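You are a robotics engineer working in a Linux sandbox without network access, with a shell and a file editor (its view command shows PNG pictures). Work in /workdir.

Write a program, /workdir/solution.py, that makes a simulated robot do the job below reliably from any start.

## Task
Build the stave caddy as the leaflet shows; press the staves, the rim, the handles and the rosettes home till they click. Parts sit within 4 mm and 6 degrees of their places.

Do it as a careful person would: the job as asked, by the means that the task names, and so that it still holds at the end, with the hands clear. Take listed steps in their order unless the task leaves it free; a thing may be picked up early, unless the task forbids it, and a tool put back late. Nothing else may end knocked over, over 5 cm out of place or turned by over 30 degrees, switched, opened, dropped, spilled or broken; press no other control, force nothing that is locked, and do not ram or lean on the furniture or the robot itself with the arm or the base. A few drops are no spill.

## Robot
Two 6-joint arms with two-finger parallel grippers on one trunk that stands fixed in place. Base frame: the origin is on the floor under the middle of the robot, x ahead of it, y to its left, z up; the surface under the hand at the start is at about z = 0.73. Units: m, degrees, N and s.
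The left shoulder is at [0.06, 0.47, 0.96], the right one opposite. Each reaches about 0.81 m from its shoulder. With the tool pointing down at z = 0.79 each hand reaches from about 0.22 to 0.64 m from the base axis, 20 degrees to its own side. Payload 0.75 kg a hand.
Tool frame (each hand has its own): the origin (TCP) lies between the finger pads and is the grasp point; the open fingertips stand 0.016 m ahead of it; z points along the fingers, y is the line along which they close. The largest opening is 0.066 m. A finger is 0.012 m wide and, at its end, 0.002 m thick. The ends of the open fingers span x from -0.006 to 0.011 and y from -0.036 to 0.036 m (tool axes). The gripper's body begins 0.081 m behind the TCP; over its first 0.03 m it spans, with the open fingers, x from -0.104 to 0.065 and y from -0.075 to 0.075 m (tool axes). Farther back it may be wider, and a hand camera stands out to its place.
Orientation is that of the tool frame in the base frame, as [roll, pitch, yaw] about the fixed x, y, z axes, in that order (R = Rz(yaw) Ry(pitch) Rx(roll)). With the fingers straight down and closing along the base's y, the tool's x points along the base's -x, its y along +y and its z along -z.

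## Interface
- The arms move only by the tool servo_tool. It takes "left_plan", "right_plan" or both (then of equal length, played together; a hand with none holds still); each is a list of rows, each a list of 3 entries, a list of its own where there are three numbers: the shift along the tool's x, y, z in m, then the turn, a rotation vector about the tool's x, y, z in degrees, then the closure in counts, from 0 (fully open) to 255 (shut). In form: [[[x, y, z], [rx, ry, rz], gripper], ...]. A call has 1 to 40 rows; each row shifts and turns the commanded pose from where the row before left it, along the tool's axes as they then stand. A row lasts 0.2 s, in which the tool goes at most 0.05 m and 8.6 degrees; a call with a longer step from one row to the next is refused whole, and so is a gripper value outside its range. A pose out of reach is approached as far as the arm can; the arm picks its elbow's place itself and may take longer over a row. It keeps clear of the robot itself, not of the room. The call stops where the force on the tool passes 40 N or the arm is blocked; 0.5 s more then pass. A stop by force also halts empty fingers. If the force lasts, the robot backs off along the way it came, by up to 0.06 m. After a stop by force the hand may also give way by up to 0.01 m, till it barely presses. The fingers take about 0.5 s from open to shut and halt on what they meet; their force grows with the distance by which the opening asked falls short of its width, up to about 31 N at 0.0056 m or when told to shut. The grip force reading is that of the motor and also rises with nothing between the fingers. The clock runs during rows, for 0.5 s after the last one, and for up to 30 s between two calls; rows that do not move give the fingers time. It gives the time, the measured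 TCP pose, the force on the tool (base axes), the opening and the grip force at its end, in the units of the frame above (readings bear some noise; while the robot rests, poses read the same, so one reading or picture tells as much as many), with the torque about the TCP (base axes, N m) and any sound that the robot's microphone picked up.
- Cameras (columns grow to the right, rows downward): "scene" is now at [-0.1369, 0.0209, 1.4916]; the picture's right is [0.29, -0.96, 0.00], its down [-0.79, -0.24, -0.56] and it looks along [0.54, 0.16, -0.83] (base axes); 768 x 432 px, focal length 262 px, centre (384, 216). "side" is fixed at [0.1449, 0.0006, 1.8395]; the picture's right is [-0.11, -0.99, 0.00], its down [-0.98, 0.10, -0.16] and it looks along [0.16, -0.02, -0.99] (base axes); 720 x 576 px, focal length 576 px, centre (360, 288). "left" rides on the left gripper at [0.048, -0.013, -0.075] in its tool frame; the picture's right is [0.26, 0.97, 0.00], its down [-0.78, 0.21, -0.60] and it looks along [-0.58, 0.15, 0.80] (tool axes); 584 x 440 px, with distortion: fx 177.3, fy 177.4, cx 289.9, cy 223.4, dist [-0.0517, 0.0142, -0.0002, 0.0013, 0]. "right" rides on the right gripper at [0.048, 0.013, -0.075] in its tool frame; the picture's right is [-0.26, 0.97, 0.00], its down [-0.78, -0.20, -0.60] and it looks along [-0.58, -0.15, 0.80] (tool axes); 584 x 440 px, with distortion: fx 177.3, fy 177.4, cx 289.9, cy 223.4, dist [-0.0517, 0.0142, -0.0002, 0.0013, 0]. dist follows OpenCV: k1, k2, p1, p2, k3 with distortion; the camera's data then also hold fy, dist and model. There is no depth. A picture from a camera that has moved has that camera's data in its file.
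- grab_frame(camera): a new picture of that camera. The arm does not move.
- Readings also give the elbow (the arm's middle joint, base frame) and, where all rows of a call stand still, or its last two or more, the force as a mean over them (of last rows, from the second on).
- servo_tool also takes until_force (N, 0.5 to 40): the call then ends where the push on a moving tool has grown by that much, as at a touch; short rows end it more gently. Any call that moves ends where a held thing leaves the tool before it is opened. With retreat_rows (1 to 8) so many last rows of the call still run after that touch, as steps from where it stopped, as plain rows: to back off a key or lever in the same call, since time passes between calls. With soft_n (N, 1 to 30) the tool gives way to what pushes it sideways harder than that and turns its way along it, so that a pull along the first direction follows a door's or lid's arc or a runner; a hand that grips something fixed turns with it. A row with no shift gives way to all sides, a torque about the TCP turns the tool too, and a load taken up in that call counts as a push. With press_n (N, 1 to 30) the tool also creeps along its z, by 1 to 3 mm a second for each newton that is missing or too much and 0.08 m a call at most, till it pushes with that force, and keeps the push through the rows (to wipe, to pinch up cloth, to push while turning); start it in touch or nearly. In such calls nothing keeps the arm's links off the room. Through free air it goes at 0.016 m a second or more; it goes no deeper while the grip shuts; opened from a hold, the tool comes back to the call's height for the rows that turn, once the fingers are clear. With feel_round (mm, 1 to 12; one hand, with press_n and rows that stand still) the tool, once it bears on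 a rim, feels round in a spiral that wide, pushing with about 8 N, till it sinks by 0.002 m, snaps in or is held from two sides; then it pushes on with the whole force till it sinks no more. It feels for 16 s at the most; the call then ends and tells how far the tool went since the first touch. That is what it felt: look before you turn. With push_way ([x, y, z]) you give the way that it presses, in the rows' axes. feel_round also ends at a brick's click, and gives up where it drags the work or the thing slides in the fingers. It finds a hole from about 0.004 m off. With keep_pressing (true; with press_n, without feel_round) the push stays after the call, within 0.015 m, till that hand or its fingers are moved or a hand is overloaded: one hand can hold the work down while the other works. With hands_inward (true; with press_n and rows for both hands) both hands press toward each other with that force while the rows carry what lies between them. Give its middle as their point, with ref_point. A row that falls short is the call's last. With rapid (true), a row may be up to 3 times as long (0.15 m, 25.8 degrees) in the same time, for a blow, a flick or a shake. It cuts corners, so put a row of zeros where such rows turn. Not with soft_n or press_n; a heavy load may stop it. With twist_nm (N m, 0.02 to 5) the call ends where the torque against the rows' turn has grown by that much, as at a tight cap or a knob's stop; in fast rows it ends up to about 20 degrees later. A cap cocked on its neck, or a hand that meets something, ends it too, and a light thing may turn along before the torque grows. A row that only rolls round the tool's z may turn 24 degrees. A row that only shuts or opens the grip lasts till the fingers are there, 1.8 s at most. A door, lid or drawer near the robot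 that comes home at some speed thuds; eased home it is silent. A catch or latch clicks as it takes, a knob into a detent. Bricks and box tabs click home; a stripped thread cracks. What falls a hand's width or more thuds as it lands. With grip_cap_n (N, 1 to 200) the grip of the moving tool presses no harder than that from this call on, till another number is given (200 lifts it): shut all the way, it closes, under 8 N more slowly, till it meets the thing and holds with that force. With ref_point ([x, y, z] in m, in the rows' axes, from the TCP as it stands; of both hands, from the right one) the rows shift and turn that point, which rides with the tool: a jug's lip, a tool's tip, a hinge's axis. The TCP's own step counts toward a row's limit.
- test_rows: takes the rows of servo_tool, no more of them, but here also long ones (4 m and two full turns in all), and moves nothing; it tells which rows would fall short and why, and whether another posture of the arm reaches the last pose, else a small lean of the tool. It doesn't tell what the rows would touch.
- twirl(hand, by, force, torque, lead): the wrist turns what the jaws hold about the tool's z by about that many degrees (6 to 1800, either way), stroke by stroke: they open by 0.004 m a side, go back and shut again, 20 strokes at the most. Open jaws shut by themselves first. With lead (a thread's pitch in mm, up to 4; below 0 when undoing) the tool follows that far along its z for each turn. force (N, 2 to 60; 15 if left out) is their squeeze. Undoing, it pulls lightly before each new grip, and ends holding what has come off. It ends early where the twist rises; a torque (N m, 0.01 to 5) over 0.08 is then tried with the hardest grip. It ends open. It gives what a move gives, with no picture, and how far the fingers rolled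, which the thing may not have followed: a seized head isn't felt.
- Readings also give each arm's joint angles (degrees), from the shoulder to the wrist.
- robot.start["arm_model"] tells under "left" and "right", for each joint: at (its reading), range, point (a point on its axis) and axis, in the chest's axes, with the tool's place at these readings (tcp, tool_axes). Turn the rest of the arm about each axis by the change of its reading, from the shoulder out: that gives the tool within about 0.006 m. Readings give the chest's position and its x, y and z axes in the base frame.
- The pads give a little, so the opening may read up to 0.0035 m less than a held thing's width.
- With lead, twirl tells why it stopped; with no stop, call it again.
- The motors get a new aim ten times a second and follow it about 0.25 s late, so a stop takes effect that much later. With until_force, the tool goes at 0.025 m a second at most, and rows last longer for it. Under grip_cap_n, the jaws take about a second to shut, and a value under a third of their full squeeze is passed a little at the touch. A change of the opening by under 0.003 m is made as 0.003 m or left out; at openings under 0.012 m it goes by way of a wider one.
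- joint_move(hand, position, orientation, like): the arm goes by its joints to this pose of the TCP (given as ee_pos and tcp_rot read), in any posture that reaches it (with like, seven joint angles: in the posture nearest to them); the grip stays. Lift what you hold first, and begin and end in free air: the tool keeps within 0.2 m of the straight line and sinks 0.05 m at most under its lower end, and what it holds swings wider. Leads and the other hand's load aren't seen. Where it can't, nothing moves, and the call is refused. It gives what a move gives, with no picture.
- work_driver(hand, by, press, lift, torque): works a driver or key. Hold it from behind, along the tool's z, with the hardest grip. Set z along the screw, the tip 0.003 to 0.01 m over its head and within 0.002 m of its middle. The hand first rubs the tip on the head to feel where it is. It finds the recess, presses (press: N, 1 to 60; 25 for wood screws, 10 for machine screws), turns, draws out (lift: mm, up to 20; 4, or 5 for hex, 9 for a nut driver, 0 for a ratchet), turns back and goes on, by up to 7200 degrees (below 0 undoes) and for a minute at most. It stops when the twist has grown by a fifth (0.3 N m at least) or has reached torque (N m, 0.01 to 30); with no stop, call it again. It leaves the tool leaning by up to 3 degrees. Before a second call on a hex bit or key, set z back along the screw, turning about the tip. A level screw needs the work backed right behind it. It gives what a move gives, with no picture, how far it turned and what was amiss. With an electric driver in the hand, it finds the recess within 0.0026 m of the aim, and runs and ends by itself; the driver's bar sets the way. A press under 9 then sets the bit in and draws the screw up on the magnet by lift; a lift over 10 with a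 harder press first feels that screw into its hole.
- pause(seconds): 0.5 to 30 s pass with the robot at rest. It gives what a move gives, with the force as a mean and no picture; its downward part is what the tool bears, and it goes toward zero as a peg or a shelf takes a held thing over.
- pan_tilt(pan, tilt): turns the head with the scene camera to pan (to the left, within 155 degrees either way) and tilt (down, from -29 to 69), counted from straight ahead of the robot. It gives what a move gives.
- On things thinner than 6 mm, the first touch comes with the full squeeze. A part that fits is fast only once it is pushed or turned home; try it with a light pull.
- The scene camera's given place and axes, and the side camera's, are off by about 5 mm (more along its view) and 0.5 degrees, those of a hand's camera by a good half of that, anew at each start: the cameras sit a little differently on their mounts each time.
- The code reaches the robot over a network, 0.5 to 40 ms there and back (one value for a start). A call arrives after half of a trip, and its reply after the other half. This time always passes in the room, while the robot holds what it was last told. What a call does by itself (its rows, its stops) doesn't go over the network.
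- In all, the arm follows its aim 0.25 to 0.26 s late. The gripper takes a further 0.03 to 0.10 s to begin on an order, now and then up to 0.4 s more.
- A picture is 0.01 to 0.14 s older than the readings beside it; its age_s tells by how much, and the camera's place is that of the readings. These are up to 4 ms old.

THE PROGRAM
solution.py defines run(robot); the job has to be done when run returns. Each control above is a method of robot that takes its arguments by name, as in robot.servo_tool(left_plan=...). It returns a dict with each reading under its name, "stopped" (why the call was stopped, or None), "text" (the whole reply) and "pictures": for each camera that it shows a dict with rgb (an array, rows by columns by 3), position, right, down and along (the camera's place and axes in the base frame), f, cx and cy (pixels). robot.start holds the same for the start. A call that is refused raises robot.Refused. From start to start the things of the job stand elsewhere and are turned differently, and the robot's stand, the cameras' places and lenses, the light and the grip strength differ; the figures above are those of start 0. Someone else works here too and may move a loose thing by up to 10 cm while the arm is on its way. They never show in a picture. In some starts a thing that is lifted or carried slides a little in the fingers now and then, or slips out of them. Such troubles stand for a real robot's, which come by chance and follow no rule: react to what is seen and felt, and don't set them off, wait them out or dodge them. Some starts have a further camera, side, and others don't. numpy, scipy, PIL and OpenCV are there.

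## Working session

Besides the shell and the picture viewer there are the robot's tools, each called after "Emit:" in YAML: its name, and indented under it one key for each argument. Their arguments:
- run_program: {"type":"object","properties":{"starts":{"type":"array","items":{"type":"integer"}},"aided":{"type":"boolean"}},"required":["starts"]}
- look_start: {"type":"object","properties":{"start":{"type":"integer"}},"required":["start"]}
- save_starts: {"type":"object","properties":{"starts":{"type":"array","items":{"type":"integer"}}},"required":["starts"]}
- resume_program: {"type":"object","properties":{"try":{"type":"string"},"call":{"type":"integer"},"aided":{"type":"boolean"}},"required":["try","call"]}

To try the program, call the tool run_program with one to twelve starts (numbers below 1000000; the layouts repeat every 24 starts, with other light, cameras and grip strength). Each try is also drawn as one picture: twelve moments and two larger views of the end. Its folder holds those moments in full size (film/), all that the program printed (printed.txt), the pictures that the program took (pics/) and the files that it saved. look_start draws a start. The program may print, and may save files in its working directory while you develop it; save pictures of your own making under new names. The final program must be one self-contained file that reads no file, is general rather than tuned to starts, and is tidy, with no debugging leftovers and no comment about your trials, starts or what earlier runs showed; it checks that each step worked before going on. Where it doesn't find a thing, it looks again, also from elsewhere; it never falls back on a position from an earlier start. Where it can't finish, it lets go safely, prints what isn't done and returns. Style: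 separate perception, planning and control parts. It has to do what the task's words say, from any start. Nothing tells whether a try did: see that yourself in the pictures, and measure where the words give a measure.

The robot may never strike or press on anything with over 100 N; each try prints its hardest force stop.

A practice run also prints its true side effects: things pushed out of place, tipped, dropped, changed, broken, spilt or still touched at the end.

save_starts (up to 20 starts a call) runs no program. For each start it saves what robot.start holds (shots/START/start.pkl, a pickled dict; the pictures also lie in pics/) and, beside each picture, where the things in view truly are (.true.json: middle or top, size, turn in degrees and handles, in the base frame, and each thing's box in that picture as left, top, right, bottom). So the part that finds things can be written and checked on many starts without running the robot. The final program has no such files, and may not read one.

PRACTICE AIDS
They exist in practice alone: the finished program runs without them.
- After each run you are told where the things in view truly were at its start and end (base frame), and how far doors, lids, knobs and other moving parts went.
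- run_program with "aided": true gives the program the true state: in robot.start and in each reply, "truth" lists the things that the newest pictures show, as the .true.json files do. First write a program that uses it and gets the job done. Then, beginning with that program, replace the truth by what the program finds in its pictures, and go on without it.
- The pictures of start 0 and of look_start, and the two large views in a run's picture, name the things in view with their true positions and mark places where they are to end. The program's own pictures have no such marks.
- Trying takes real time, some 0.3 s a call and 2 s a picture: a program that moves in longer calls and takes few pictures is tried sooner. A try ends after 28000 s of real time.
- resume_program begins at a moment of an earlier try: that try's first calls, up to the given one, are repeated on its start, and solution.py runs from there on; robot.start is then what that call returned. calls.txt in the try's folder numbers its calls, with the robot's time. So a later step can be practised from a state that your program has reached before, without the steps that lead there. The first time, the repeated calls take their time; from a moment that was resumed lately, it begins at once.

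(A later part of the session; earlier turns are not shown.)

```bash
cd /workdir/dev; cat src/60_plan* src/70_job*
```

```text
# ======================================================================================
# Planning
# ======================================================================================

SAFE_HEIGHT = 0.875
FINGERTIP = 16.6 * MM
# Cross-sections of a finger: z, the span of x, and the span of y from its inner face (mm).
FINGER_SECTIONS = np.array([(16.6, -6, 6, 0, 2), (5, -7, 10, 0, 7), (-10, -12, 14, 2, 14), (-26, -18, 18, 4, 22),
                            (-45, -25, 27, 6, 30), (-65, -30, 27, 6, 42)])
# The gripper's rail, its camera and what stands out behind: spans of x, y and z (mm).
BODY_BOXES = [((-30, 30), (-75, 75), (-111, -81)), ((0, 68), (-36, 36), (-120, -72)),
              ((-104, 0), (-36, 36), (-120, -81)), ((-45, 45), (-45, 45), (-220, -120))]


@functools.lru_cache(None)
def hand_points(width):
    """Points on the surface of a hand with this opening, in the tool frame."""
    points = []
    for z in np.r_[np.linspace(16.6, -14, 9), -20, -26, -35, -45, -55, -65]:
        x0, x1, y0, y1 = (np.interp(-z, -FINGER_SECTIONS[:, 0], column) for column in FINGER_SECTIONS.T[1:])
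        ring = [(x0, y0), (x0, (y0 + y1) / 2), (0.5 * x0, y1), (0, y1), (0.5 * x1, y1), (x1, (y0 + y1) / 2), (x1, y0), (0, y0)]
        points += [(x, side * (y + width / MM / 2), z) for x, y in ring for side in (-1, 1)]
    for box in BODY_BOXES:
        points += itertools.product(*(np.linspace(low, high, int((high - low) / 16) + 2) for low, high in box))
    return np.array(points) * MM


class Block:
    """Something to keep clear of: an upright prism with rounded corners, hollow if it has a wall."""

    def __init__(self, place, half, top, radius=0.0, wall=None):
        self.inward, self.half, self.top, self.radius, self.wall = inverse(place), half, top, radius, wall

    def distance(self, points):
        local = apply(self.inward, points)
        aside = box_distance(local[..., 0], local[..., 1], *self.half, self.radius)
        if self.wall:
            aside = np.abs(aside + self.wall / 2) - self.wall / 2
        above = points[..., 2] - self.top
        return np.hypot(np.maximum(aside, 0), np.maximum(above, 0)) + np.minimum(np.maximum(aside, above), 0)


def post(point, radius, top):
    return Block(pose(point), (radius, radius), top, radius)


PLATFORM = Block(pose(), (0.183, 0.7), 0.845)


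def clearance(tool, width, blocks):
    points = apply(tool, hand_points(width))
    return min(block.distance(points).min() for block in [PLATFORM, *blocks])


def ease(chain, tool, width, blocks=(), lift=0.0):
    """How well a pose suits the arm, also when lifted: up to 1 with reach and room to spare, below 0 without."""
    reach = min(chain.margin(tool), chain.margin(shifted(tool, lift * UP)), 10) / 10
    if reach < -1:
        return reach - 10
    room = min(clearance(tool, width, blocks) / (6 * MM), 1)
    return 0.8 * min(reach, room) + 0.1 * (reach + room)


def best_transfer(chain, grips, width, starts, ends):
    """The easiest way to take a part from one place to another.

    grips are tool poses in the part's frame, each with a price. starts and ends each hold the part's
    poses that are as good as one another, the blocks there and the lift needed.
    Returns the ease, the grip and the part's poses at the start and at the end.
    """
    plans = []
    for grip, price in grips:
        chosen = [max(((ease(chain, place @ grip, width, blocks, lift) - 0.05 * twist(chain, place @ grip), place)
                       for place in places), key=lambda choice: choice[0]) for places, blocks, lift in (starts, ends)]
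        eases = [choice[0] for choice in chosen]
        plans.append((0.8 * min(eases) + 0.1 * sum(eases) - price, grip, chosen[0][1], chosen[1][1]))
    return max(plans, key=lambda plan: plan[0])


def twist(chain, tool):
    """How far the wrist is rolled, in quarter turns."""
    return np.abs(chain.solve(tool)[[3, 5]]).sum() / 90


def either_way(place):
    return [place, place @ flat_pose(0, 0, 0, 180)]


def grip_at(place, rotation, point):
    """The tool pose with this rotation that has a point of the tool at a place."""
    return pose(place - rotation @ point, rotation)


def lowest_corner(lean):
    """The fingertips' lowest point in a hand that leans."""
    return np.array([6 * MM * np.clip(lean / 3, -1, 1), 0, FINGERTIP])


def viewpoint(chain, target, distance, turn=0.0, lean=0.0, side=0.0, floor=SAFE_HEIGHT):
    """A tool pose from which the camera has the target in its clear view; None if there is none."""
    out = bearing(target - chain.shoulder)
    for back, extra in itertools.product((0, 0.03, 0.06, 0.1), sorted(range(-32, 60, 4), key=lambda e: abs(e - 1))):
        rotation = from_rotvec(side * heading(out)) @ hand_down(out + turn, lean + extra, out)
        eye = target - (distance + back) * rotation @ unit([-0.1, 0, 1])
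        tool = pose(eye - rotation @ chain.mount()[:3, 3], rotation)
        if tool[2, 3] > floor and eye[0] > 0.2 and chain.margin(tool) > 3:
            return tool
    return None


def work_spot(points, room, base):
    """Where both arms reach the base best, and a spot farther out for turning it on the way."""
    labels, _ = ndimage.label(room > 0.04)
    own = labels == labels.ravel()[np.linalg.norm((points - base[:3, 3])[..., :2], axis=-1).argmin()]

    def nearest(ideal, wanted):
        cost = np.linalg.norm(points[..., :2] - ideal, axis=-1) + 3 * np.maximum(wanted - room, 0) + ~own
        return flat_pose(*points.reshape(-1, 3)[cost.argmin(), :2], BASE_TOP, -10)

    spot = nearest((0.31, -0.02), 0.072)
    return spot, nearest(spot[:2, 3] + (0.09, 0), 0.088)


def plan_haul(chain, start, end):
    """Grip, opening and ease for hauling the base by two fingertips set into two of its holes."""
    plans = []
    for (a, b), lean in itertools.product(itertools.permutations(STAVE_HOLES, 2), (41, 36, 31)):
        width = round(np.linalg.norm(b - a) - 2 * MM, 4)
        if 0.03 < width < 0.06:
            grip = grip_at((a + b) / 2, hand_down(bearing(b - a) - 90, lean), lowest_corner(lean))
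            tools = [blend(start, end, share) @ grip for share in (0, 0.5, 1)]
            worst = min(ease(chain, tool, width, lift=0.03) for tool in tools)
            price = (41 - lean) / 40 + 0.3 * (width < 0.05) + 0.1 * max(twist(chain, tool) for tool in tools)
            plans.append((min(worst, 0.6) - price, grip, width, worst))
    return max(plans, key=lambda plan: plan[0])[1:]


def pad_grips():
    """Grips across the pad's width, with the fingertips just above its underside."""
    return [(grip_at(np.array([x, 0, 3]) * MM, hand_down(0, lean), lowest_corner(lean)), abs(lean) / 150 + abs(x) / 100)
            for x in (0, -12, 12, -24, 24) for lean in range(-30, 31, 6)]


def band_grips():
    """Grips of a band's long wall that come between two staves and have its nearer end under the camera."""
    return [(grip_at(np.array([x, 48, 4.5]) * MM, hand_down(yaw, lean), lowest_corner(lean) * [0.5, 0, 1]), abs(lean) / 100)
            for x, yaw in ((-18, 0), (18, 180)) for lean in range(-32, 41, 8)]


def rim_grips():
    """Grips across a long bar of the rim, with the fingertips just above its underside."""
    return [(grip_at(np.array([0, 40.5, -9]) * MM, hand_down(yaw, lean), lowest_corner(lean)), abs(lean) / 100)
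            for yaw in (0, 180) for lean in range(-32, 41, 8)]


def stave_grip(chain, stations):
    """Tool poses, with one lean, for holding a stave by its top; stations hold top, opening, blocks and lift."""
    plans = []
    for lean in range(10, 46, 5):
        chosen = []
        for top, width, blocks, lift in stations:
            tools = [(pose(top - 5 * MM * UP, hand_down(bearing(top - chain.shoulder) + turn, lean)), abs(turn) / 150)
                     for turn in range(-36, 37, 9)]
            chosen.append(max(((ease(chain, tool, width, blocks, lift) - price, tool) for tool, price in tools),
                              key=lambda choice: choice[0]))
        plans.append((min(choice[0] for choice in chosen) - abs(lean - 15) / 100, [choice[1] for choice in chosen]))
    return max(plans, key=lambda plan: plan[0])


def easiest(chain, tools, width, blocks=(), lift=0.06):
    """Of some tool poses, the one that suits the arm best."""
    return max(tools, key=lambda tool: ease(chain, tool, width, blocks, lift) - 0.15 * twist(chain, tool))


def holding_pose(chain, top, load, blocks):
    """The tool pose for holding a stave upright with its top at a place."""
    tools = [flat_pose(*top - STAVE_LENGTH * UP, yaw) @ inverse(load) for yaw in range(0, 360, 9)]
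    return easiest(chain, tools, 0.02, blocks, 0.11)


def tapping_pose(chain, point, blocks):
    """The tool pose for pressing on a point with the shut fingertips, and the point of the tool that presses."""
    out = bearing(point - chain.shoulder)
    plans = []
    for turn, lean in itertools.product(range(-60, 61, 15), range(0, 41, 8)):
        tip = lowest_corner(lean) * [0.6, 0, 1]
        tool = grip_at(point, hand_down(out + turn, lean), tip)
        easy = ease(chain, shifted(tool, 6 * MM * UP), 0.0, blocks, 0.03)
        plans.append((easy - 0.15 * twist(chain, tool) - lean / 150, tool, tip))
    return max(plans, key=lambda plan: plan[0])[1:]


# ======================================================================================
# The job: what is known of the table, and finding things on it
# ======================================================================================

# Distance, turn, lean and side lean of the views in which an arm learns its offsets.
LEARNING_VIEWS = [(0.22, 0, 0, 0), (0.21, -45, 10, 0), (0.21, 0, 10, -22), (0.21, 45, 10, 0), (0.21, 0, 10, 22),
                  (0.24, 0, 35, 0), (0.28, 20, 0, 0)]
PLATE_HEIGHTS = {"base": BASE_TOP, "rim": TRAY + RIM_THICKNESS}
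MIDDLE_SPOTS = [(0.44, 0.0), (0.32, 0.0), (0.55, 0.0), (0.44, 0.12), (0.44, -0.12)]
LEFT_SPOTS = [(0.43, 0.28), (0.33, 0.22), (0.53, 0.2), (0.56, 0.38), (0.33, 0.4), (0.25, 0.28), (0.45, 0.48), (0.62, 0.28)]
RIGHT_SPOTS = [(0.33, -0.22), (0.25, -0.25), (0.43, -0.25), (0.33, -0.4), (0.45, -0.42), (0.23, -0.42), (0.33, -0.1),
               (0.55, -0.3), (0.55, -0.48), (0.33, -0.58)]


class Scout:
    """Looks for the parts with the hands' cameras and remembers where they are."""

    def __init__(self, robot):
        self.left, self.right = Arm(robot, "left"), Arm(robot, "right")
        self.records, self.outlines, self.table_views = [], {}, []
        self.places, self.rosettes = {}, []
        self.looks, self.layers = 0, 0
        self.standing = np.zeros(len(STAVE_HOLES), bool)
        self.racked = np.ones(len(RACK_PLACES), bool)

    def home(self, arm):
        return pose((0.33, -0.36 * arm.chain.side, 1.0), hand_down(20 * arm.chain.side))

    def park(self, arm):
        if gap(arm.target, self.home(arm))[0] > 0.02:
            arm.travel(self.home(arm), 0.94)

    def look_at(self, arm, target, *how, floor=SAFE_HEIGHT):
        """Pictures the target; None if the arm cannot get such a view."""
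        tool = viewpoint(arm.chain, np.asarray(target, float), *how, floor=floor)
        if tool is None:
            return None
        arm.travel(tool, floor)
        return arm.past_load(arm.look())

    def sweep(self, arm, spots, floor=SAFE_HEIGHT):
        """Overviews of these spots of the table, one after the other."""
        for (x, y), turn in zip(spots, itertools.cycle((0, -30, 25))):
            view = self.look_at(arm, (x, y, TRAY), 0.3, turn, floor=floor)
            if view is not None:
                yield view, (x, y)

    def near(self, arm, place, spots, floor=SAFE_HEIGHT):
        """Views of a place: two close ones, then overviews about it and of other spots."""
        for _ in range(2):
            self.looks += 1
            turn = (0, 30, -30)[self.looks % 3]
            view = self.look_at(arm, place - (0, 0.12 * arm.chain.side * arm.holds, 0), 0.22, turn, floor=floor)
            if view is not None:
                yield view, place[:2]
        around = [place[:2] + shift for shift in ((0, 0), (0.08, 0), (0, 0.1), (0, -0.1))]
        yield from self.sweep(arm, around + spots, floor)

    def learn(self, arm, name, spots, views):
        """Finds a plate and pictures it from several sides, for the arm's calibration."""
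        z, taken = PLATE_HEIGHTS[name], []
        for view, _ in self.sweep(arm, spots):
            taken.append(view)
            sighting = sight_plates(view, z).get(name)
            if sighting:
                break
        else:
            raise Trouble("the %s is not to be seen" % name)
        self.records.append((arm.chain, name, z, sighting))
        for how in views:
            view = self.look_at(arm, sighting.plate[:3, 3], *how)
            if view is not None:
                taken.append(view)
                found = sight_plates(view, z).get(name)
                if found:
                    sighting = found
                    self.records.append((arm.chain, name, z, found))
        if arm.chain not in self.outlines:
            arm.chain.mount_error, self.outlines[arm.chain] = sight_fingers(arm.chain, taken)
        plates = calibrate(self.records, self.outlines)
        for (_, kind, height, _), plate in zip(self.records, plates):
            self.places[kind] = levelled(plate, height)
        self.table_views += [(arm.chain, view) for view in taken]
        for chain, view in self.table_views:
            view.camera = chain.true_pose(view.joints) @ chain.mount()

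    def get_ready(self):
        """Calibrates both arms on the base and the rim, and finds the stave rack."""
        for arm in (self.left, self.right):
            arm.jump(self.home(arm))
        self.learn(self.left, "base", MIDDLE_SPOTS, LEARNING_VIEWS)
        self.park(self.left)
        self.learn(self.right, "base", [self.places["base"][:2, 3]] + MIDDLE_SPOTS, LEARNING_VIEWS)
        self.learn(self.right, "rim", RIGHT_SPOTS, LEARNING_VIEWS[:4])
        self.seek_rack()

    def seek_rack(self):
        """Finds the stave rack, starting behind the rim, and notes the rosettes that lie about it."""
        for spot in [self.places["rim"][:2, 3] + (0.2, -0.07), (0.5, -0.3), (0.6, -0.3), (0.5, -0.4), (0.5, -0.2)]:
            views = [self.look_at(self.right, (*spot, 0.78), 0.24, turn, 15) for turn in (-25, 25)]
            views = [view for view in views if view is not None]
            if views:
                rack, scores = find_rack(views, spot)
                note("rack", rack[:2, 3], scores)
                if np.median(scores) > 0.15:
                    self.places["rack"] = rack
                    return
        raise Trouble("the staves are not to be seen")

    def layer_height(self, more=0):
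        return BASE_TOP + (self.layers + more) * BAND_HEIGHT

    def caddy_guesses(self, view):
        """Poses at which the view may show the base, beginning with the known one."""
        known = self.places["base"]
        yield known
        for pad in find_pads(view, known[:2, 3], 0.2, BASE_TOP):
            yield turned_like(pad, known)
        if self.layers:
            for band in band_guesses(view, known[:2, 3], 0.25, self.layer_height(-1)):
                yield turned_like(levelled(band, BASE_TOP), known)
        sighting = sight_plates(view, BASE_TOP, least=7).get("base")
        if sighting:
            yield turned_like(levelled(sighting.plate, BASE_TOP), known)

    def spot_caddy(self, view):
        """Notes the base's pose if the view shows it; returns whether it does."""
        fits = []
        for guess in self.caddy_guesses(view):
            fits.append(fit_caddy([view], guess, self.standing, self.layers))
            if fits[-1][1] > 0.7:
                break
        place, backing, each = max(fits, key=lambda fit: fit[1])
        known = self.places["base"]
        note("caddy", (place - known)[:2, 3] / MM, wrap(yaw_of(place) - yaw_of(known)), [f[1] for f in fits], each)
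        if backing > 0.5:
            self.places["base"], self.marks = place, each
        return backing > 0.5

    def seek_caddy(self, arm, floor=SAFE_HEIGHT):
        """Finds the base where it was, or else near by; returns the view that shows it."""
        for view, _ in self.near(arm, self.places["base"][:3, 3], MIDDLE_SPOTS, floor):
            if self.spot_caddy(view):
                return view
        raise Trouble("the base is not to be seen")

    def seek_pad(self):
        """Finds the pad in two views that agree, and notes the rosettes that they show."""
        arm = self.right
        start = self.places["pad"] if "pad" in self.places else self.places["rack"] @ flat_pose(-0.2, -0.09, 0, 0)
        for view, spot in self.near(arm, start[:3, 3], RIGHT_SPOTS + MIDDLE_SPOTS):
            for pad in find_pads(view, spot, 0.25, TRAY, ANY_LEVEL):
                second = self.look_at(arm, pad[:3, 3], 0.19, -25)
                for again in find_pads(second, pad[:2, 3], 0.1, pad[2, 3], ANY_LEVEL) if second else []:
                    if np.linalg.norm((again - pad)[:2, 3]) < 0.012:
                        self.places["pad"] = fit_pad([view, second], again, ANY_LEVEL)[0]
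                        self.rosettes = [rosette for v in (view, second)
                                         for rosette in find_rosettes(v, pad[:2, 3], 0.13, TRAY + ROSETTE_FACE)]
                        return self.places["pad"]
        raise Trouble("the pad is not to be seen")

    def seek_band(self, colour):
        """Finds a band in two views that agree, and notes the other bands that they show."""
        arm = self.left
        start = self.places[colour][:3, 3] if colour in self.places else np.array([*LEFT_SPOTS[0], TRAY])
        for view, spot in self.near(arm, start, LEFT_SPOTS + MIDDLE_SPOTS):
            found = find_bands(view, spot, 0.28, TRAY)
            self.places.update(found)
            if colour in found:
                band = found[colour]
                second = self.look_at(arm, band[:3, 3], 0.22, -25)
                again = find_bands(second, band[:2, 3], 0.28, band[2, 3]) if second else {}
                self.places.update(again)
                if colour in again and np.linalg.norm((again[colour] - band)[:2, 3]) < 0.012:
                    self.places[colour] = fit_band([view, second], again[colour], (8, 8, 8, 0.1, 0.1, 8))[0]
                    return self.places[colour]
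        raise Trouble("the %s band is not to be seen" % colour)

    def seek_rim(self):
        for view, _ in self.near(self.right, self.places["rim"][:3, 3], RIGHT_SPOTS + MIDDLE_SPOTS):
            sighting = sight_plates(view, PLATE_HEIGHTS["rim"]).get("rim")
            if sighting:
                self.places["rim"] = levelled(sighting.plate, sighting.plate[2, 3])
                return self.places["rim"]
        raise Trouble("the rim is not to be seen")

    def band_blocks(self):
        """The bands that wait for their turn."""
        return [Block(self.places[colour], np.add(BAND_HALF, BAND_WALL / 2), TRAY + BAND_HEIGHT, BAND_CORNER, BAND_WALL)
                for colour in list(BANDS)[self.layers + 1:] if colour in self.places]

    def tray_blocks(self, without=None):
        """What stands on the right tray, but for the stave in one slot."""
        rack = self.places["rack"]
        blocks = [Block(rack, (0.035, 0.112), TRAY + RACK_HEIGHT),
                  Block(rack @ ROSETTE_RACK, (0.012, 0.045), TRAY + RACK_HEIGHT),
                  Block(rack @ HANDLE_RACK, (0.047, 0.039), TRAY + 0.055)]
        blocks += [post(apply(rack, RACK_PLACES[slot]), STAVE_RADIUS, TRAY + STAVE_LENGTH)
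                   for slot in np.flatnonzero(self.racked) if slot != without]
        return blocks + [post(face, ROSETTE_RADIUS, face[2] + 2 * MM) for face in self.rosettes]

    def stave_blocks(self):
        return [post(hole, STAVE_RADIUS, STAVE_TOP) for hole in apply(self.places["base"], STAVE_HOLES[self.standing])]
```

```bash
cd /workdir/dev; cat src/10_robot* src/20_view* src/40_edges*
```

```text
# ======================================================================================
# Kinematics
# ======================================================================================

UPPER_ARM, FOREARM, HAND = np.array([0.06, 0.0, 0.3]), 0.3, 0.1995
FLANGE = np.array([[0.0, 0.0, 1.0], [0.0, 1.0, 0.0], [-1.0, 0.0, 0.0]])
JOINT_LOW = np.array([-150.0, -60.0, 30.0, -80.0, 8.0, -168.0])
JOINT_HIGH = np.array([150.0, 67.0, 160.0, 80.0, 120.0, 168.0])


class Chain:
    """One arm's links, with the offsets of its joints and the mount of its camera."""

    def __init__(self, name):
        self.side = 1.0 if name == "right" else -1.0
        self.shoulder = np.array([0.06, -0.47 * self.side, 0.96])
        place = np.array([0.0483, 0.0128 * self.side, -0.0742])
        along = unit([-0.5768, -0.1528 * self.side, 0.8025])
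        right = unit(np.cross(UP, along)) * -1.0
        self.nominal_mount = pose(place, np.column_stack([right, np.cross(along, right), along]))
        self.offsets = np.zeros(6)
        self.mount_error = np.zeros(6)

    def mount(self, error=None):
        """The camera's pose in the tool frame."""
        error = self.mount_error if error is None else error
        nominal = self.nominal_mount
        return pose(nominal[:3, 3] + error[:3] * MM, nominal[:3, :3] @ from_rotvec(error[3:]))

    def links(self, q):
        """Tool pose, and a point and the direction of each joint's axis."""
        s = self.side
        waist = spin(2, s * q[0])
        elbow = self.shoulder + waist @ spin(1, q[1]) @ UPPER_ARM
        fore = waist @ spin(1, q[1] + q[2] - 90)
        wrist = elbow + FOREARM * fore[:, 0]
        rolled = fore @ spin(0, s * q[3])
        hand = rolled @ spin(1, q[4]) @ spin(0, s * q[5])
        points = np.array([self.shoulder, self.shoulder, elbow, elbow, wrist, wrist])
        axes = np.array([s * UP, waist[:, 1], waist[:, 1], s * fore[:, 0], rolled[:, 1], s * hand[:, 0]])
        return pose(wrist + HAND * hand[:, 0], hand @ FLANGE), points, axes

    def forward(self, q):
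        return self.links(q)[0]

    def levers(self, q, point):
        """Speed of a point that rides with the tool, per radian of each joint (6 x 3)."""
        _, points, axes = self.links(q)
        return np.cross(axes, point - points)

    def solve(self, tool):
        """Joint angles for a tool pose, elbow up; a pose beyond the reach is drawn in towards the shoulder."""
        s = self.side
        w = tool[:3, 3] - HAND * tool[:3, 2] - self.shoulder
        upper = np.linalg.norm(UPPER_ARM)
        crank = np.degrees(np.arctan2(UPPER_ARM[0], UPPER_ARM[2]))
        span = np.clip(np.linalg.norm(w), 0.05, upper + FOREARM - 3 * MM)
        lift = np.degrees(np.arccos((upper ** 2 + span ** 2 - FOREARM ** 2) / (2 * upper * span)))
        bend = np.degrees(np.arccos((span ** 2 - upper ** 2 - FOREARM ** 2) / (2 * upper * FOREARM)))
        q1 = np.degrees(np.arctan2(np.hypot(w[0], w[1]), w[2])) - lift - crank
        q2 = bend + crank
        m = (spin(2, bearing(w)) @ spin(1, q1 + q2 - 90)).T @ tool[:3, :3] @ FLANGE.T
        wrist = np.degrees([s * np.arctan2(m[1, 0], -m[2, 0]), np.arccos(np.clip(m[0, 0], -1, 1)),
                            s * np.arctan2(m[0, 1], m[0, 2])])
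        return np.array([s * bearing(w), q1, q2, *wrist])

    def true_pose(self, q):
        """Where the tool truly is when the motors read q."""
        return self.forward(q + self.offsets)

    def joints_for(self, tool):
        """What the motors read when the tool truly is at this pose."""
        return self.solve(tool) - self.offsets

    def margin(self, tool):
        """Degrees between a pose and the nearest end of a joint's useful range."""
        q = self.joints_for(tool)
        return min((q - JOINT_LOW).min(), (JOINT_HIGH - q).min())


# ======================================================================================
# Perception: pictures
# ======================================================================================

class View:
    """A picture with its lens and the pose of its camera."""

    def __init__(self, picture, camera=None, joints=None, width=None):
        self.rgb = np.asarray(picture["rgb"], np.float32)
        self.focal = np.array([picture["f"], picture.get("fy", picture["f"])], float)
        self.centre = np.array([picture["cx"], picture["cy"]], float)
        self.dist = np.array(picture.get("dist", np.zeros(5)), float)
        if camera is None:
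            axes = np.column_stack([picture["right"], picture["down"], picture["along"]])
            camera = pose(picture["position"], Rotation.from_matrix(axes).as_matrix())
        self.camera, self.joints, self.width = camera, joints, width
        self.free = np.ones(self.rgb.shape[:2], np.float32)
        self.cache = {}

    @property
    def eye(self):
        return self.camera[:3, 3]

    def project(self, points, camera=None):
        camera = self.camera if camera is None else camera
        p = (np.asarray(points) - camera[:3, 3]) @ camera[:3, :3]
        depth = np.maximum(p[..., 2], 1e-4)
        x, y = p[..., 0] / depth, p[..., 1] / depth
        k1, k2, p1, p2, _ = self.dist
        r2 = np.minimum(x * x + y * y, 6.0)
        k = 1 + k1 * r2 + k2 * r2 * r2
        u = x * k + 2 * p1 * x * y + p2 * (r2 + 2 * x * x)
        v = y * k + p1 * (r2 + 2 * y * y) + 2 * p2 * x * y
        return np.stack([u, v], -1) * self.focal + self.centre

    def rays(self, pixels):
        matrix = np.array([[self.focal[0], 0, self.centre[0]], [0, self.focal[1], self.centre[1]], [0, 0, 1]])
        pixels = np.asarray(pixels, float)
        flat = cv2.undistortPoints(pixels.reshape(-1, 1, 2), matrix, self.dist)[:, 0]
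        rays = unit(np.column_stack([flat, np.ones(len(flat))])) @ self.camera[:3, :3].T
        return rays.reshape(pixels.shape[:-1] + (3,))

    def on_level(self, pixels, z):
        """The points at height z that these pixels show."""
        rays = self.rays(pixels)
        return self.eye + rays * ((z - self.eye[2]) / np.minimum(rays[..., 2], -1e-3))[..., None]

    def read(self, pixels, image=None):
        """Values of the picture, or of another layer of it, between the pixels; zero outside."""
        pixels = np.asarray(pixels)
        count = pixels.size // 2
        flat = np.zeros((-(-count // 1024) * 1024, 2), np.float32)
        flat[:count] = np.clip(pixels.reshape(-1, 2), -1e4, 1e4)
        image = self.rgb if image is None else image
        values = cv2.remap(image, flat.reshape(-1, 1024, 2), None, cv2.INTER_LINEAR)
        return values.reshape((-1,) + image.shape[2:])[:count].reshape(pixels.shape[:-1] + image.shape[2:])

    def shows(self, points):
        """Which points lie in the picture and clear of the fingers."""
        return self.read(self.project(points), self.free) > 0.99

    def hide(self, corners, camera=None):
        """Marks what a convex body with these corners hides."""
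        pixels = np.clip(np.round(self.project(corners, camera)), -1e4, 1e4).astype(np.int32)
        cv2.fillConvexPoly(self.free, cv2.convexHull(pixels), 0)

    def shrunk(self, factor):
        """A coarser copy of the view, in which the grain of a near thing no longer shows."""
        view = copy.copy(self)
        view.rgb, view.free = (cv2.resize(layer, None, fx=1 / factor, fy=1 / factor, interpolation=cv2.INTER_AREA)
                               for layer in (self.rgb, self.free))
        view.focal, view.centre, view.cache = self.focal / factor, (self.centre + 0.5) / factor - 0.5, {}
        return view

    def behind(self, bodies):
        """A copy of the view in which these convex bodies hide what lies behind them."""
        view = copy.copy(self)
        view.free = self.free.copy()
        for corners in bodies:
            view.hide(corners)
        return view


def gauss_newton(residuals, start, rounds=6, step=1e-3):
    """Least squares for small, well-scaled problems."""
    x = np.array(start, float)
    for _ in range(rounds):
        r = residuals(x)
        jacobian = np.column_stack([(residuals(x + step * e) - r) / step for e in np.eye(len(x))])
        change = np.linalg.lstsq(jacobian, -r, rcond=None)[0]
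        x += change
        if np.abs(change).max() < 2e-3:
            break
    return x


def soften(errors, scale):
    """Errors in units of scale, with the large ones made to count little."""
    e = errors / scale
    return np.sign(e) * 2 * np.sqrt(np.log1p(e * e / 4))


# ======================================================================================
# Perception: the hand's own fingers
# ======================================================================================

# Outline edges of the finger on the tool's +y side, from its inner face (mm), the side on
# which the background lies, and the number of points to check on each.
FINGER_EDGES = [((9.36, 5.30, 9.38), (16.54, 20.48, -26.12), 1, 12),
                ((2.68, 0.08, 16.89), (-2.10, 0.08, 16.43), -1, 5),
                ((-5.12, 0.93, 7.83), (-23.49, 6.00, -43.57), -1, 14)]
FINGER_HULLS = [[(7.5, 0, 18), (7.5, 3, 18), (-6, 0, 18), (-6, 3, 18), (18, 23, -28), (18, 4, -28),
                 (-30, 6, -58), (-30, 30, -58)],
                [(19, 4, -28), (19, 24, -28), (25, 6, -37), (25, 28, -37), (27, 6, -48), (27, 30, -48),
                 (-30, 6, -58), (-30, 45, -58), (25, 6, -68), (25, 45, -68)]]
MOUNT_SPREAD = np.array([3.0, 3.0, 3.0, 0.3, 0.3, 0.3])


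def finger_outline(view, mount, shifts=np.zeros(3)):
    """Pixels on the outline of both fingers, and the normals that point to the background."""
    pixels, normals = [], []
    for side in (-1, 1):
        for a, b, outward, count in FINGER_EDGES:
            points = (np.linspace(a, b, count) * MM + [0, view.width / 2, 0]) * [1, side, 1]
            u = view.project(points - shifts[..., None, :], mount)
            t = unit(np.gradient(u, axis=-2))
            pixels.append(u)
            normals.append(t[..., ::-1] * [1, -1] * outward * side)
    return np.concatenate(pixels, -2), np.concatenate(normals, -2)


def mask_fingers(view, mount):
    """Marks what the fingers and the gripper's body hide."""
    for side, hull in itertools.product((-1, 1), FINGER_HULLS):
        view.hide((np.array(hull) * MM + [0, view.width / 2, 0]) * [1, side, 1], mount)
    view.free[345:] = 0
    view.free = cv2.erode(view.free, np.ones((3, 3), np.uint8))


def sight_fingers(chain, views):
    """The mount error that the open fingers show, and their measured outline."""
    view = views[0]
    light = np.mean([v.rgb.max(2) for v in views], axis=0)
    shifts = np.array(list(itertools.product(range(-11, 12), repeat=3)), float)
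    u, n = finger_outline(view, chain.nominal_mount, shifts * MM)
    outside = np.minimum(view.read(u + 1.5 * n, light), view.read(u + 5 * n, light))
    scores = np.clip(outside - view.read(u - 1.5 * n, light), -60, 90).sum(1)
    fits = []
    for _ in range(4):
        best = shifts[scores.argmax()]
        scores[np.linalg.norm(shifts - best, axis=1) < 4] = -np.inf
        error = np.r_[best, 0, 0, 0]
        for reach in (2.5, 1.5, 1.0):
            outline = trace_fingers(view, chain.mount(error), light, reach)
            error = gauss_newton(lambda e: np.r_[finger_errors(chain, outline, e), e / MOUNT_SPREAD], error, 3)
        close = np.abs(finger_errors(chain, outline, error)) < 1.5
        fits.append((outline[2][close].sum(), error, outline))
    return max(fits, key=lambda f: f[0])[1:]


def trace_fingers(view, mount, light, reach):
    """The dark-to-light edges next to the expected outline, and a weight for each."""
    u, n = finger_outline(view, mount)
    steps = np.arange(-reach - 2, reach + 2.01, 0.25)
    profiles = view.read(u[:, None] + n[:, None] * steps[:, None], light)
    first = (profiles[:, 12:-4] - profiles[:, 4:-12]).argmax(1)
    windows = np.array([p[k:k + 17] for p, k in zip(profiles, first)])
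    low, high = windows[:, :2].mean(1), windows[:, -2:].mean(1)
    share = np.clip((high[:, None] - windows) / np.maximum(high - low, 1)[:, None], 0, 1)
    edge = u + n * (steps[first] + 0.25 * (share.sum(1) - 0.5))[:, None]
    return view, edge, np.clip((high - low - 25) / 40, 0, 1)


def finger_errors(chain, outline, mount_error):
    view, edge, weight = outline
    u, n = finger_outline(view, chain.mount(mount_error))
    return soften(((edge - u) * n).sum(1), 0.25) * weight



# ======================================================================================
# Perception: outlines
# ======================================================================================

def edge_strength(view, points, tangents):
    """How clearly an edge runs through each point along its tangent (-1 to 1), and whether it shows."""
    if "edges" not in view.cache:
        fine = cv2.resize(np.log(view.rgb + 25), None, fx=2, fy=2, interpolation=cv2.INTER_CUBIC)
        fine = cv2.GaussianBlur(fine, (0, 0), 0.9)
        gx, gy = cv2.Sobel(fine, cv2.CV_32F, 1, 0) / 4, cv2.Sobel(fine, cv2.CV_32F, 0, 1) / 4
        view.cache["edges"] = np.dstack([(gx * gx).mean(2), (gx * gy).mean(2), (gy * gy).mean(2)])
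    pixels = view.project(points)
    tx, ty = np.moveaxis(unit(view.project(points + tangents * MM) - pixels), -1, 0)
    xx, xy, yy = np.moveaxis(view.read(2 * pixels + 0.5, view.cache["edges"]), -1, 0)
    along = np.sqrt(np.maximum(xx * tx * tx + 2 * xy * tx * ty + yy * ty * ty, 0))
    across = np.sqrt(np.maximum(xx + yy - along * along, 0))
    shown = view.read(pixels, view.free) > 0.99
    return shown * (across - along) / (across + 0.06), shown


def cord_edges(view, centres, tangents, radius, flat=None):
    """Edge strengths on both sides of a round cord, or of one drawn out by the vector flat."""
    side = unit(np.cross(tangents, centres - view.eye))
    offset = radius * side
    if flat is not None:
        offset = offset + np.sign((side * flat).sum(-1, keepdims=True)) * flat
    return edge_strength(view, np.stack([centres + offset, centres - offset]), tangents)


def rod_score(views, feet, tops, count=8):
    """How clearly the views show both sides of staves that run from these feet to these tops."""
    shares = np.linspace(0, 1, count)[:, None]
    centres = feet[..., None, :] + shares * (tops - feet)[..., None, :]
    total, weight = 0.0, 0.0
    for view in views:
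        strength, shown = cord_edges(view, centres, unit(tops - feet)[..., None, :], STAVE_RADIUS)
        sides = strength.sum(-1)
        total = total + 0.5 * sides.mean(0) + 0.5 * sides.min(0)
        weight = weight + shown.sum(-1).mean(0)
    return total / np.maximum(weight, 0.7 * count)


def standing_score(views, places, low, high):
    """rod_score for upright staves, between two heights."""
    flat = np.asarray(places)[..., :3] * [1, 1, 0]
    return rod_score(views, flat + low * UP, flat + high * UP)


def climb(score, start, steps, rounds=5):
    """Searches ever finer grids about the best parameters so far; returns them and their score."""
    best, steps = np.array(start, float), np.array(steps, float)
    reach = range(-2, 3) if len(best) <= 3 else range(-1, 2)
    grid = np.array(list(itertools.product(reach, repeat=len(best))))
    for _ in range(rounds):
        trials = best + grid * steps
        scores = score(trials)
        best, steps = trials[scores.argmax()], steps * (0.5 if len(best) <= 3 else 0.7)
    return best, scores.max()


def laid_out(trials, points, shift=True):
    """A model's points (or, without shift, its directions) for each trial of x, y and yaw."""
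    turned = (points[:, 0] + 1j * points[:, 1]) * np.exp(1j * np.radians(trials[:, 2:3]))
    if shift:
        turned = turned + trials[:, :1] + 1j * trials[:, 1:2]
    return np.stack([turned.real, turned.imag, np.broadcast_to(points[:, 2], turned.shape)], -1)


def trial_of(place):
    return np.array([place[0, 3], place[1, 3], yaw_of(place)])


class Chart:
    """A grid on a level plane, for looking at the table from straight above."""

    def __init__(self, middle, half, z, cell):
        self.cell = cell
        steps = np.arange(-round(half / cell), round(half / cell) + 1) * cell
        self.points = np.stack(np.broadcast_arrays(middle[0] + steps[None, :], middle[1] + steps[:, None], z), -1)

    def of(self, view, layer=None):
        return view.read(view.project(self.points), layer)

    def stencil(self, paint, half, yaw):
        """A small chart of a model, turned by yaw; paint gives its value at a model's x and y."""
        steps = np.arange(-round(half / self.cell), round(half / self.cell) + 1) * self.cell
        local = (steps[None, :] + 1j * steps[:, None]) * np.exp(-1j * np.radians(yaw))
        return paint(local.real, local.imag).astype(np.float32)

    def matches(self, layer, paint, half, yaws, count, apart):
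        """The best places (x, y, yaw, score) of a stencil on a layer, no two closer than apart."""
        layer = layer.astype(np.float32)
        maps = np.array([cv2.filter2D(layer, -1, self.stencil(paint, half, yaw), borderType=cv2.BORDER_CONSTANT)
                         for yaw in yaws])
        best, which, found = maps.max(0), maps.argmax(0), []
        for _ in range(count):
            cell = np.unravel_index(best.argmax(), best.shape)
            found.append((*self.points[cell][:2], yaws[which[cell]], best[cell]))
            best[np.linalg.norm(self.points - self.points[cell], axis=2) < apart] = -np.inf
        return found


def box_distance(x, y, half_x, half_y, radius=0.0):
    """Distance beyond the outline of a rectangle with rounded corners; negative inside."""
    dx, dy = np.abs(x) - half_x + radius, np.abs(y) - half_y + radius
    return np.hypot(np.maximum(dx, 0), np.maximum(dy, 0)) + np.minimum(np.maximum(dx, dy), 0) - radius


def trace(view, points, tangents, image, reach):
    """The edges next to an outline: their pixels, normals and weights; NaN weighs what is hidden."""
    pixels = view.project(points)
    normals = unit(view.project(points + tangents * MM) - pixels)[:, ::-1] * [1, -1]
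    steps = np.arange(-reach - 1.25, reach + 1.26, 0.25)
    profiles = view.read(pixels[:, None] + normals[:, None] * steps[:, None], image).reshape(len(points), len(steps), -1)
    slopes, steps = np.sqrt(np.mean((profiles[:, 8:] - profiles[:, :-8]) ** 2, axis=2)), steps[4:-4]
    peaks = (slopes[:, 1:-1] >= slopes[:, :-2]) & (slopes[:, 1:-1] >= slopes[:, 2:])
    ranks = peaks * slopes[:, 1:-1] * np.exp(-(steps[1:-1] / reach) ** 2)
    best, rows = ranks.argmax(1) + 1, np.arange(len(points))
    before, top, after = (slopes[rows, best + k] for k in (-1, 0, 1))
    offsets = steps[best] + 0.125 * np.clip((after - before) / np.maximum(2 * top - before - after, 1e-6), -1, 1)
    weights = (ranks.max(1) > 0) * np.clip((top - 5) / 15, 0, 1)
    shown = view.read(pixels, view.free) > 0.99
    return pixels + normals * offsets[:, None], normals, np.where(shown, weights, np.nan)


def fit_outline(views, outline, spread, start=None, layer=None, reaches=(3.0, 2.0, 1.5)):
    """Fits a model to the edges in some views.

    outline(parameters, eye) gives the model's points and tangents; each parameter is expected
    within its spread of zero. Returns the parameters, and for each view and point how well an
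    edge bears it out (0 to 1; NaN where it is hidden).
    """
    spread = np.array(spread, float)
    x = np.zeros(len(spread)) if start is None else start / spread
    images = [view.rgb if layer is None else layer(view) for view in views]

    def misses(x):
        return np.array([((view.project(outline(x * spread, view.eye)[0]) - edge) * normal).sum(1)
                         for view, (edge, normal, _) in zip(views, traces)])

    for reach in reaches:
        traces = [trace(view, *outline(x * spread, view.eye), image, reach) for view, image in zip(views, images)]
        weights = np.array([t[2] for t in traces])
        x = gauss_newton(lambda x: np.r_[(soften(misses(x), 0.15 * reach) * np.nan_to_num(weights)).ravel(),
                                         soften(x, 1.0)], x, 3)
    return x * spread, weights * (np.abs(misses(x)) < 0.8)


def support(marks):
    """The share of an outline's visible points that edges bear out; little if few are visible."""
    return np.nansum(marks) / max(np.isfinite(marks).sum(), 0.3 * np.size(marks))


def circles(centres, radius, count=10):
    """Points and tangents of level circles."""
    angles = 2 * np.pi * np.arange(count) / count
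    out = np.column_stack([np.cos(angles), np.sin(angles), np.zeros(count)])
    points = np.reshape(centres, (-1, 1, 3)) + radius * out
    return points.reshape(-1, 3), np.tile(np.cross(UP, out), (len(points), 1))


def box_sides(half_x, half_y, inset, count):
    """Points along a rectangle's four sides, short of its corners, and their outward normals."""
    points, normals = [], []
    for angle, (out, along) in zip((0, 90, 180, 270), itertools.cycle([(half_x, half_y), (half_y, half_x)])):
        points += [out * heading(angle) + s * heading(angle + 90) for s in np.linspace(inset - along, along - inset, count)]
        normals += [heading(angle)] * count
    return np.array(points), np.array(normals)


ANY_LEVEL = (10, 10, 10, 10)


def moved(place, change):
    """A level pose shifted along the base's x and y (mm), turned and, with a fourth number, raised."""
    shift = np.array([change[0], change[1], sum(change[3:])]) * MM
    return flat_pose(*place[:3, 3] + shift, yaw_of(place) + change[2])


def fit_load(view, tool, load, outline, reaches=(3, 2, 1.5)):
    """The pose in the tool frame of a part that may have slid or swung in the fingers, and its support.

    outline(pose, eye) gives the part's points and tangents.
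    """
    def moved_outline(change, eye):
        return outline(nudged(tool, change) @ load, eye)

    trials = np.array([(x, 0, z, 0, swing, 0) for x in range(-8, 9, 2) for z in range(-4, 11, 2) for swing in range(-16, 17, 2)])
    points, tangents = np.swapaxes([moved_outline(trial, view.eye) for trial in trials], 0, 1)
    starts = [np.zeros(6), trials[edge_strength(view, points, tangents)[0].mean(1).argmax()]]
    fits = [fit_outline([view], moved_outline, (3, 1, 3, 3, 5, 2), start, reaches=reaches) for start in starts]
    change, marks = max(fits, key=lambda fit: support(fit[1]))
    note("load", change, [support(f[1]) for f in fits])
    return nudged(np.eye(4), change) @ load, support(marks)
```

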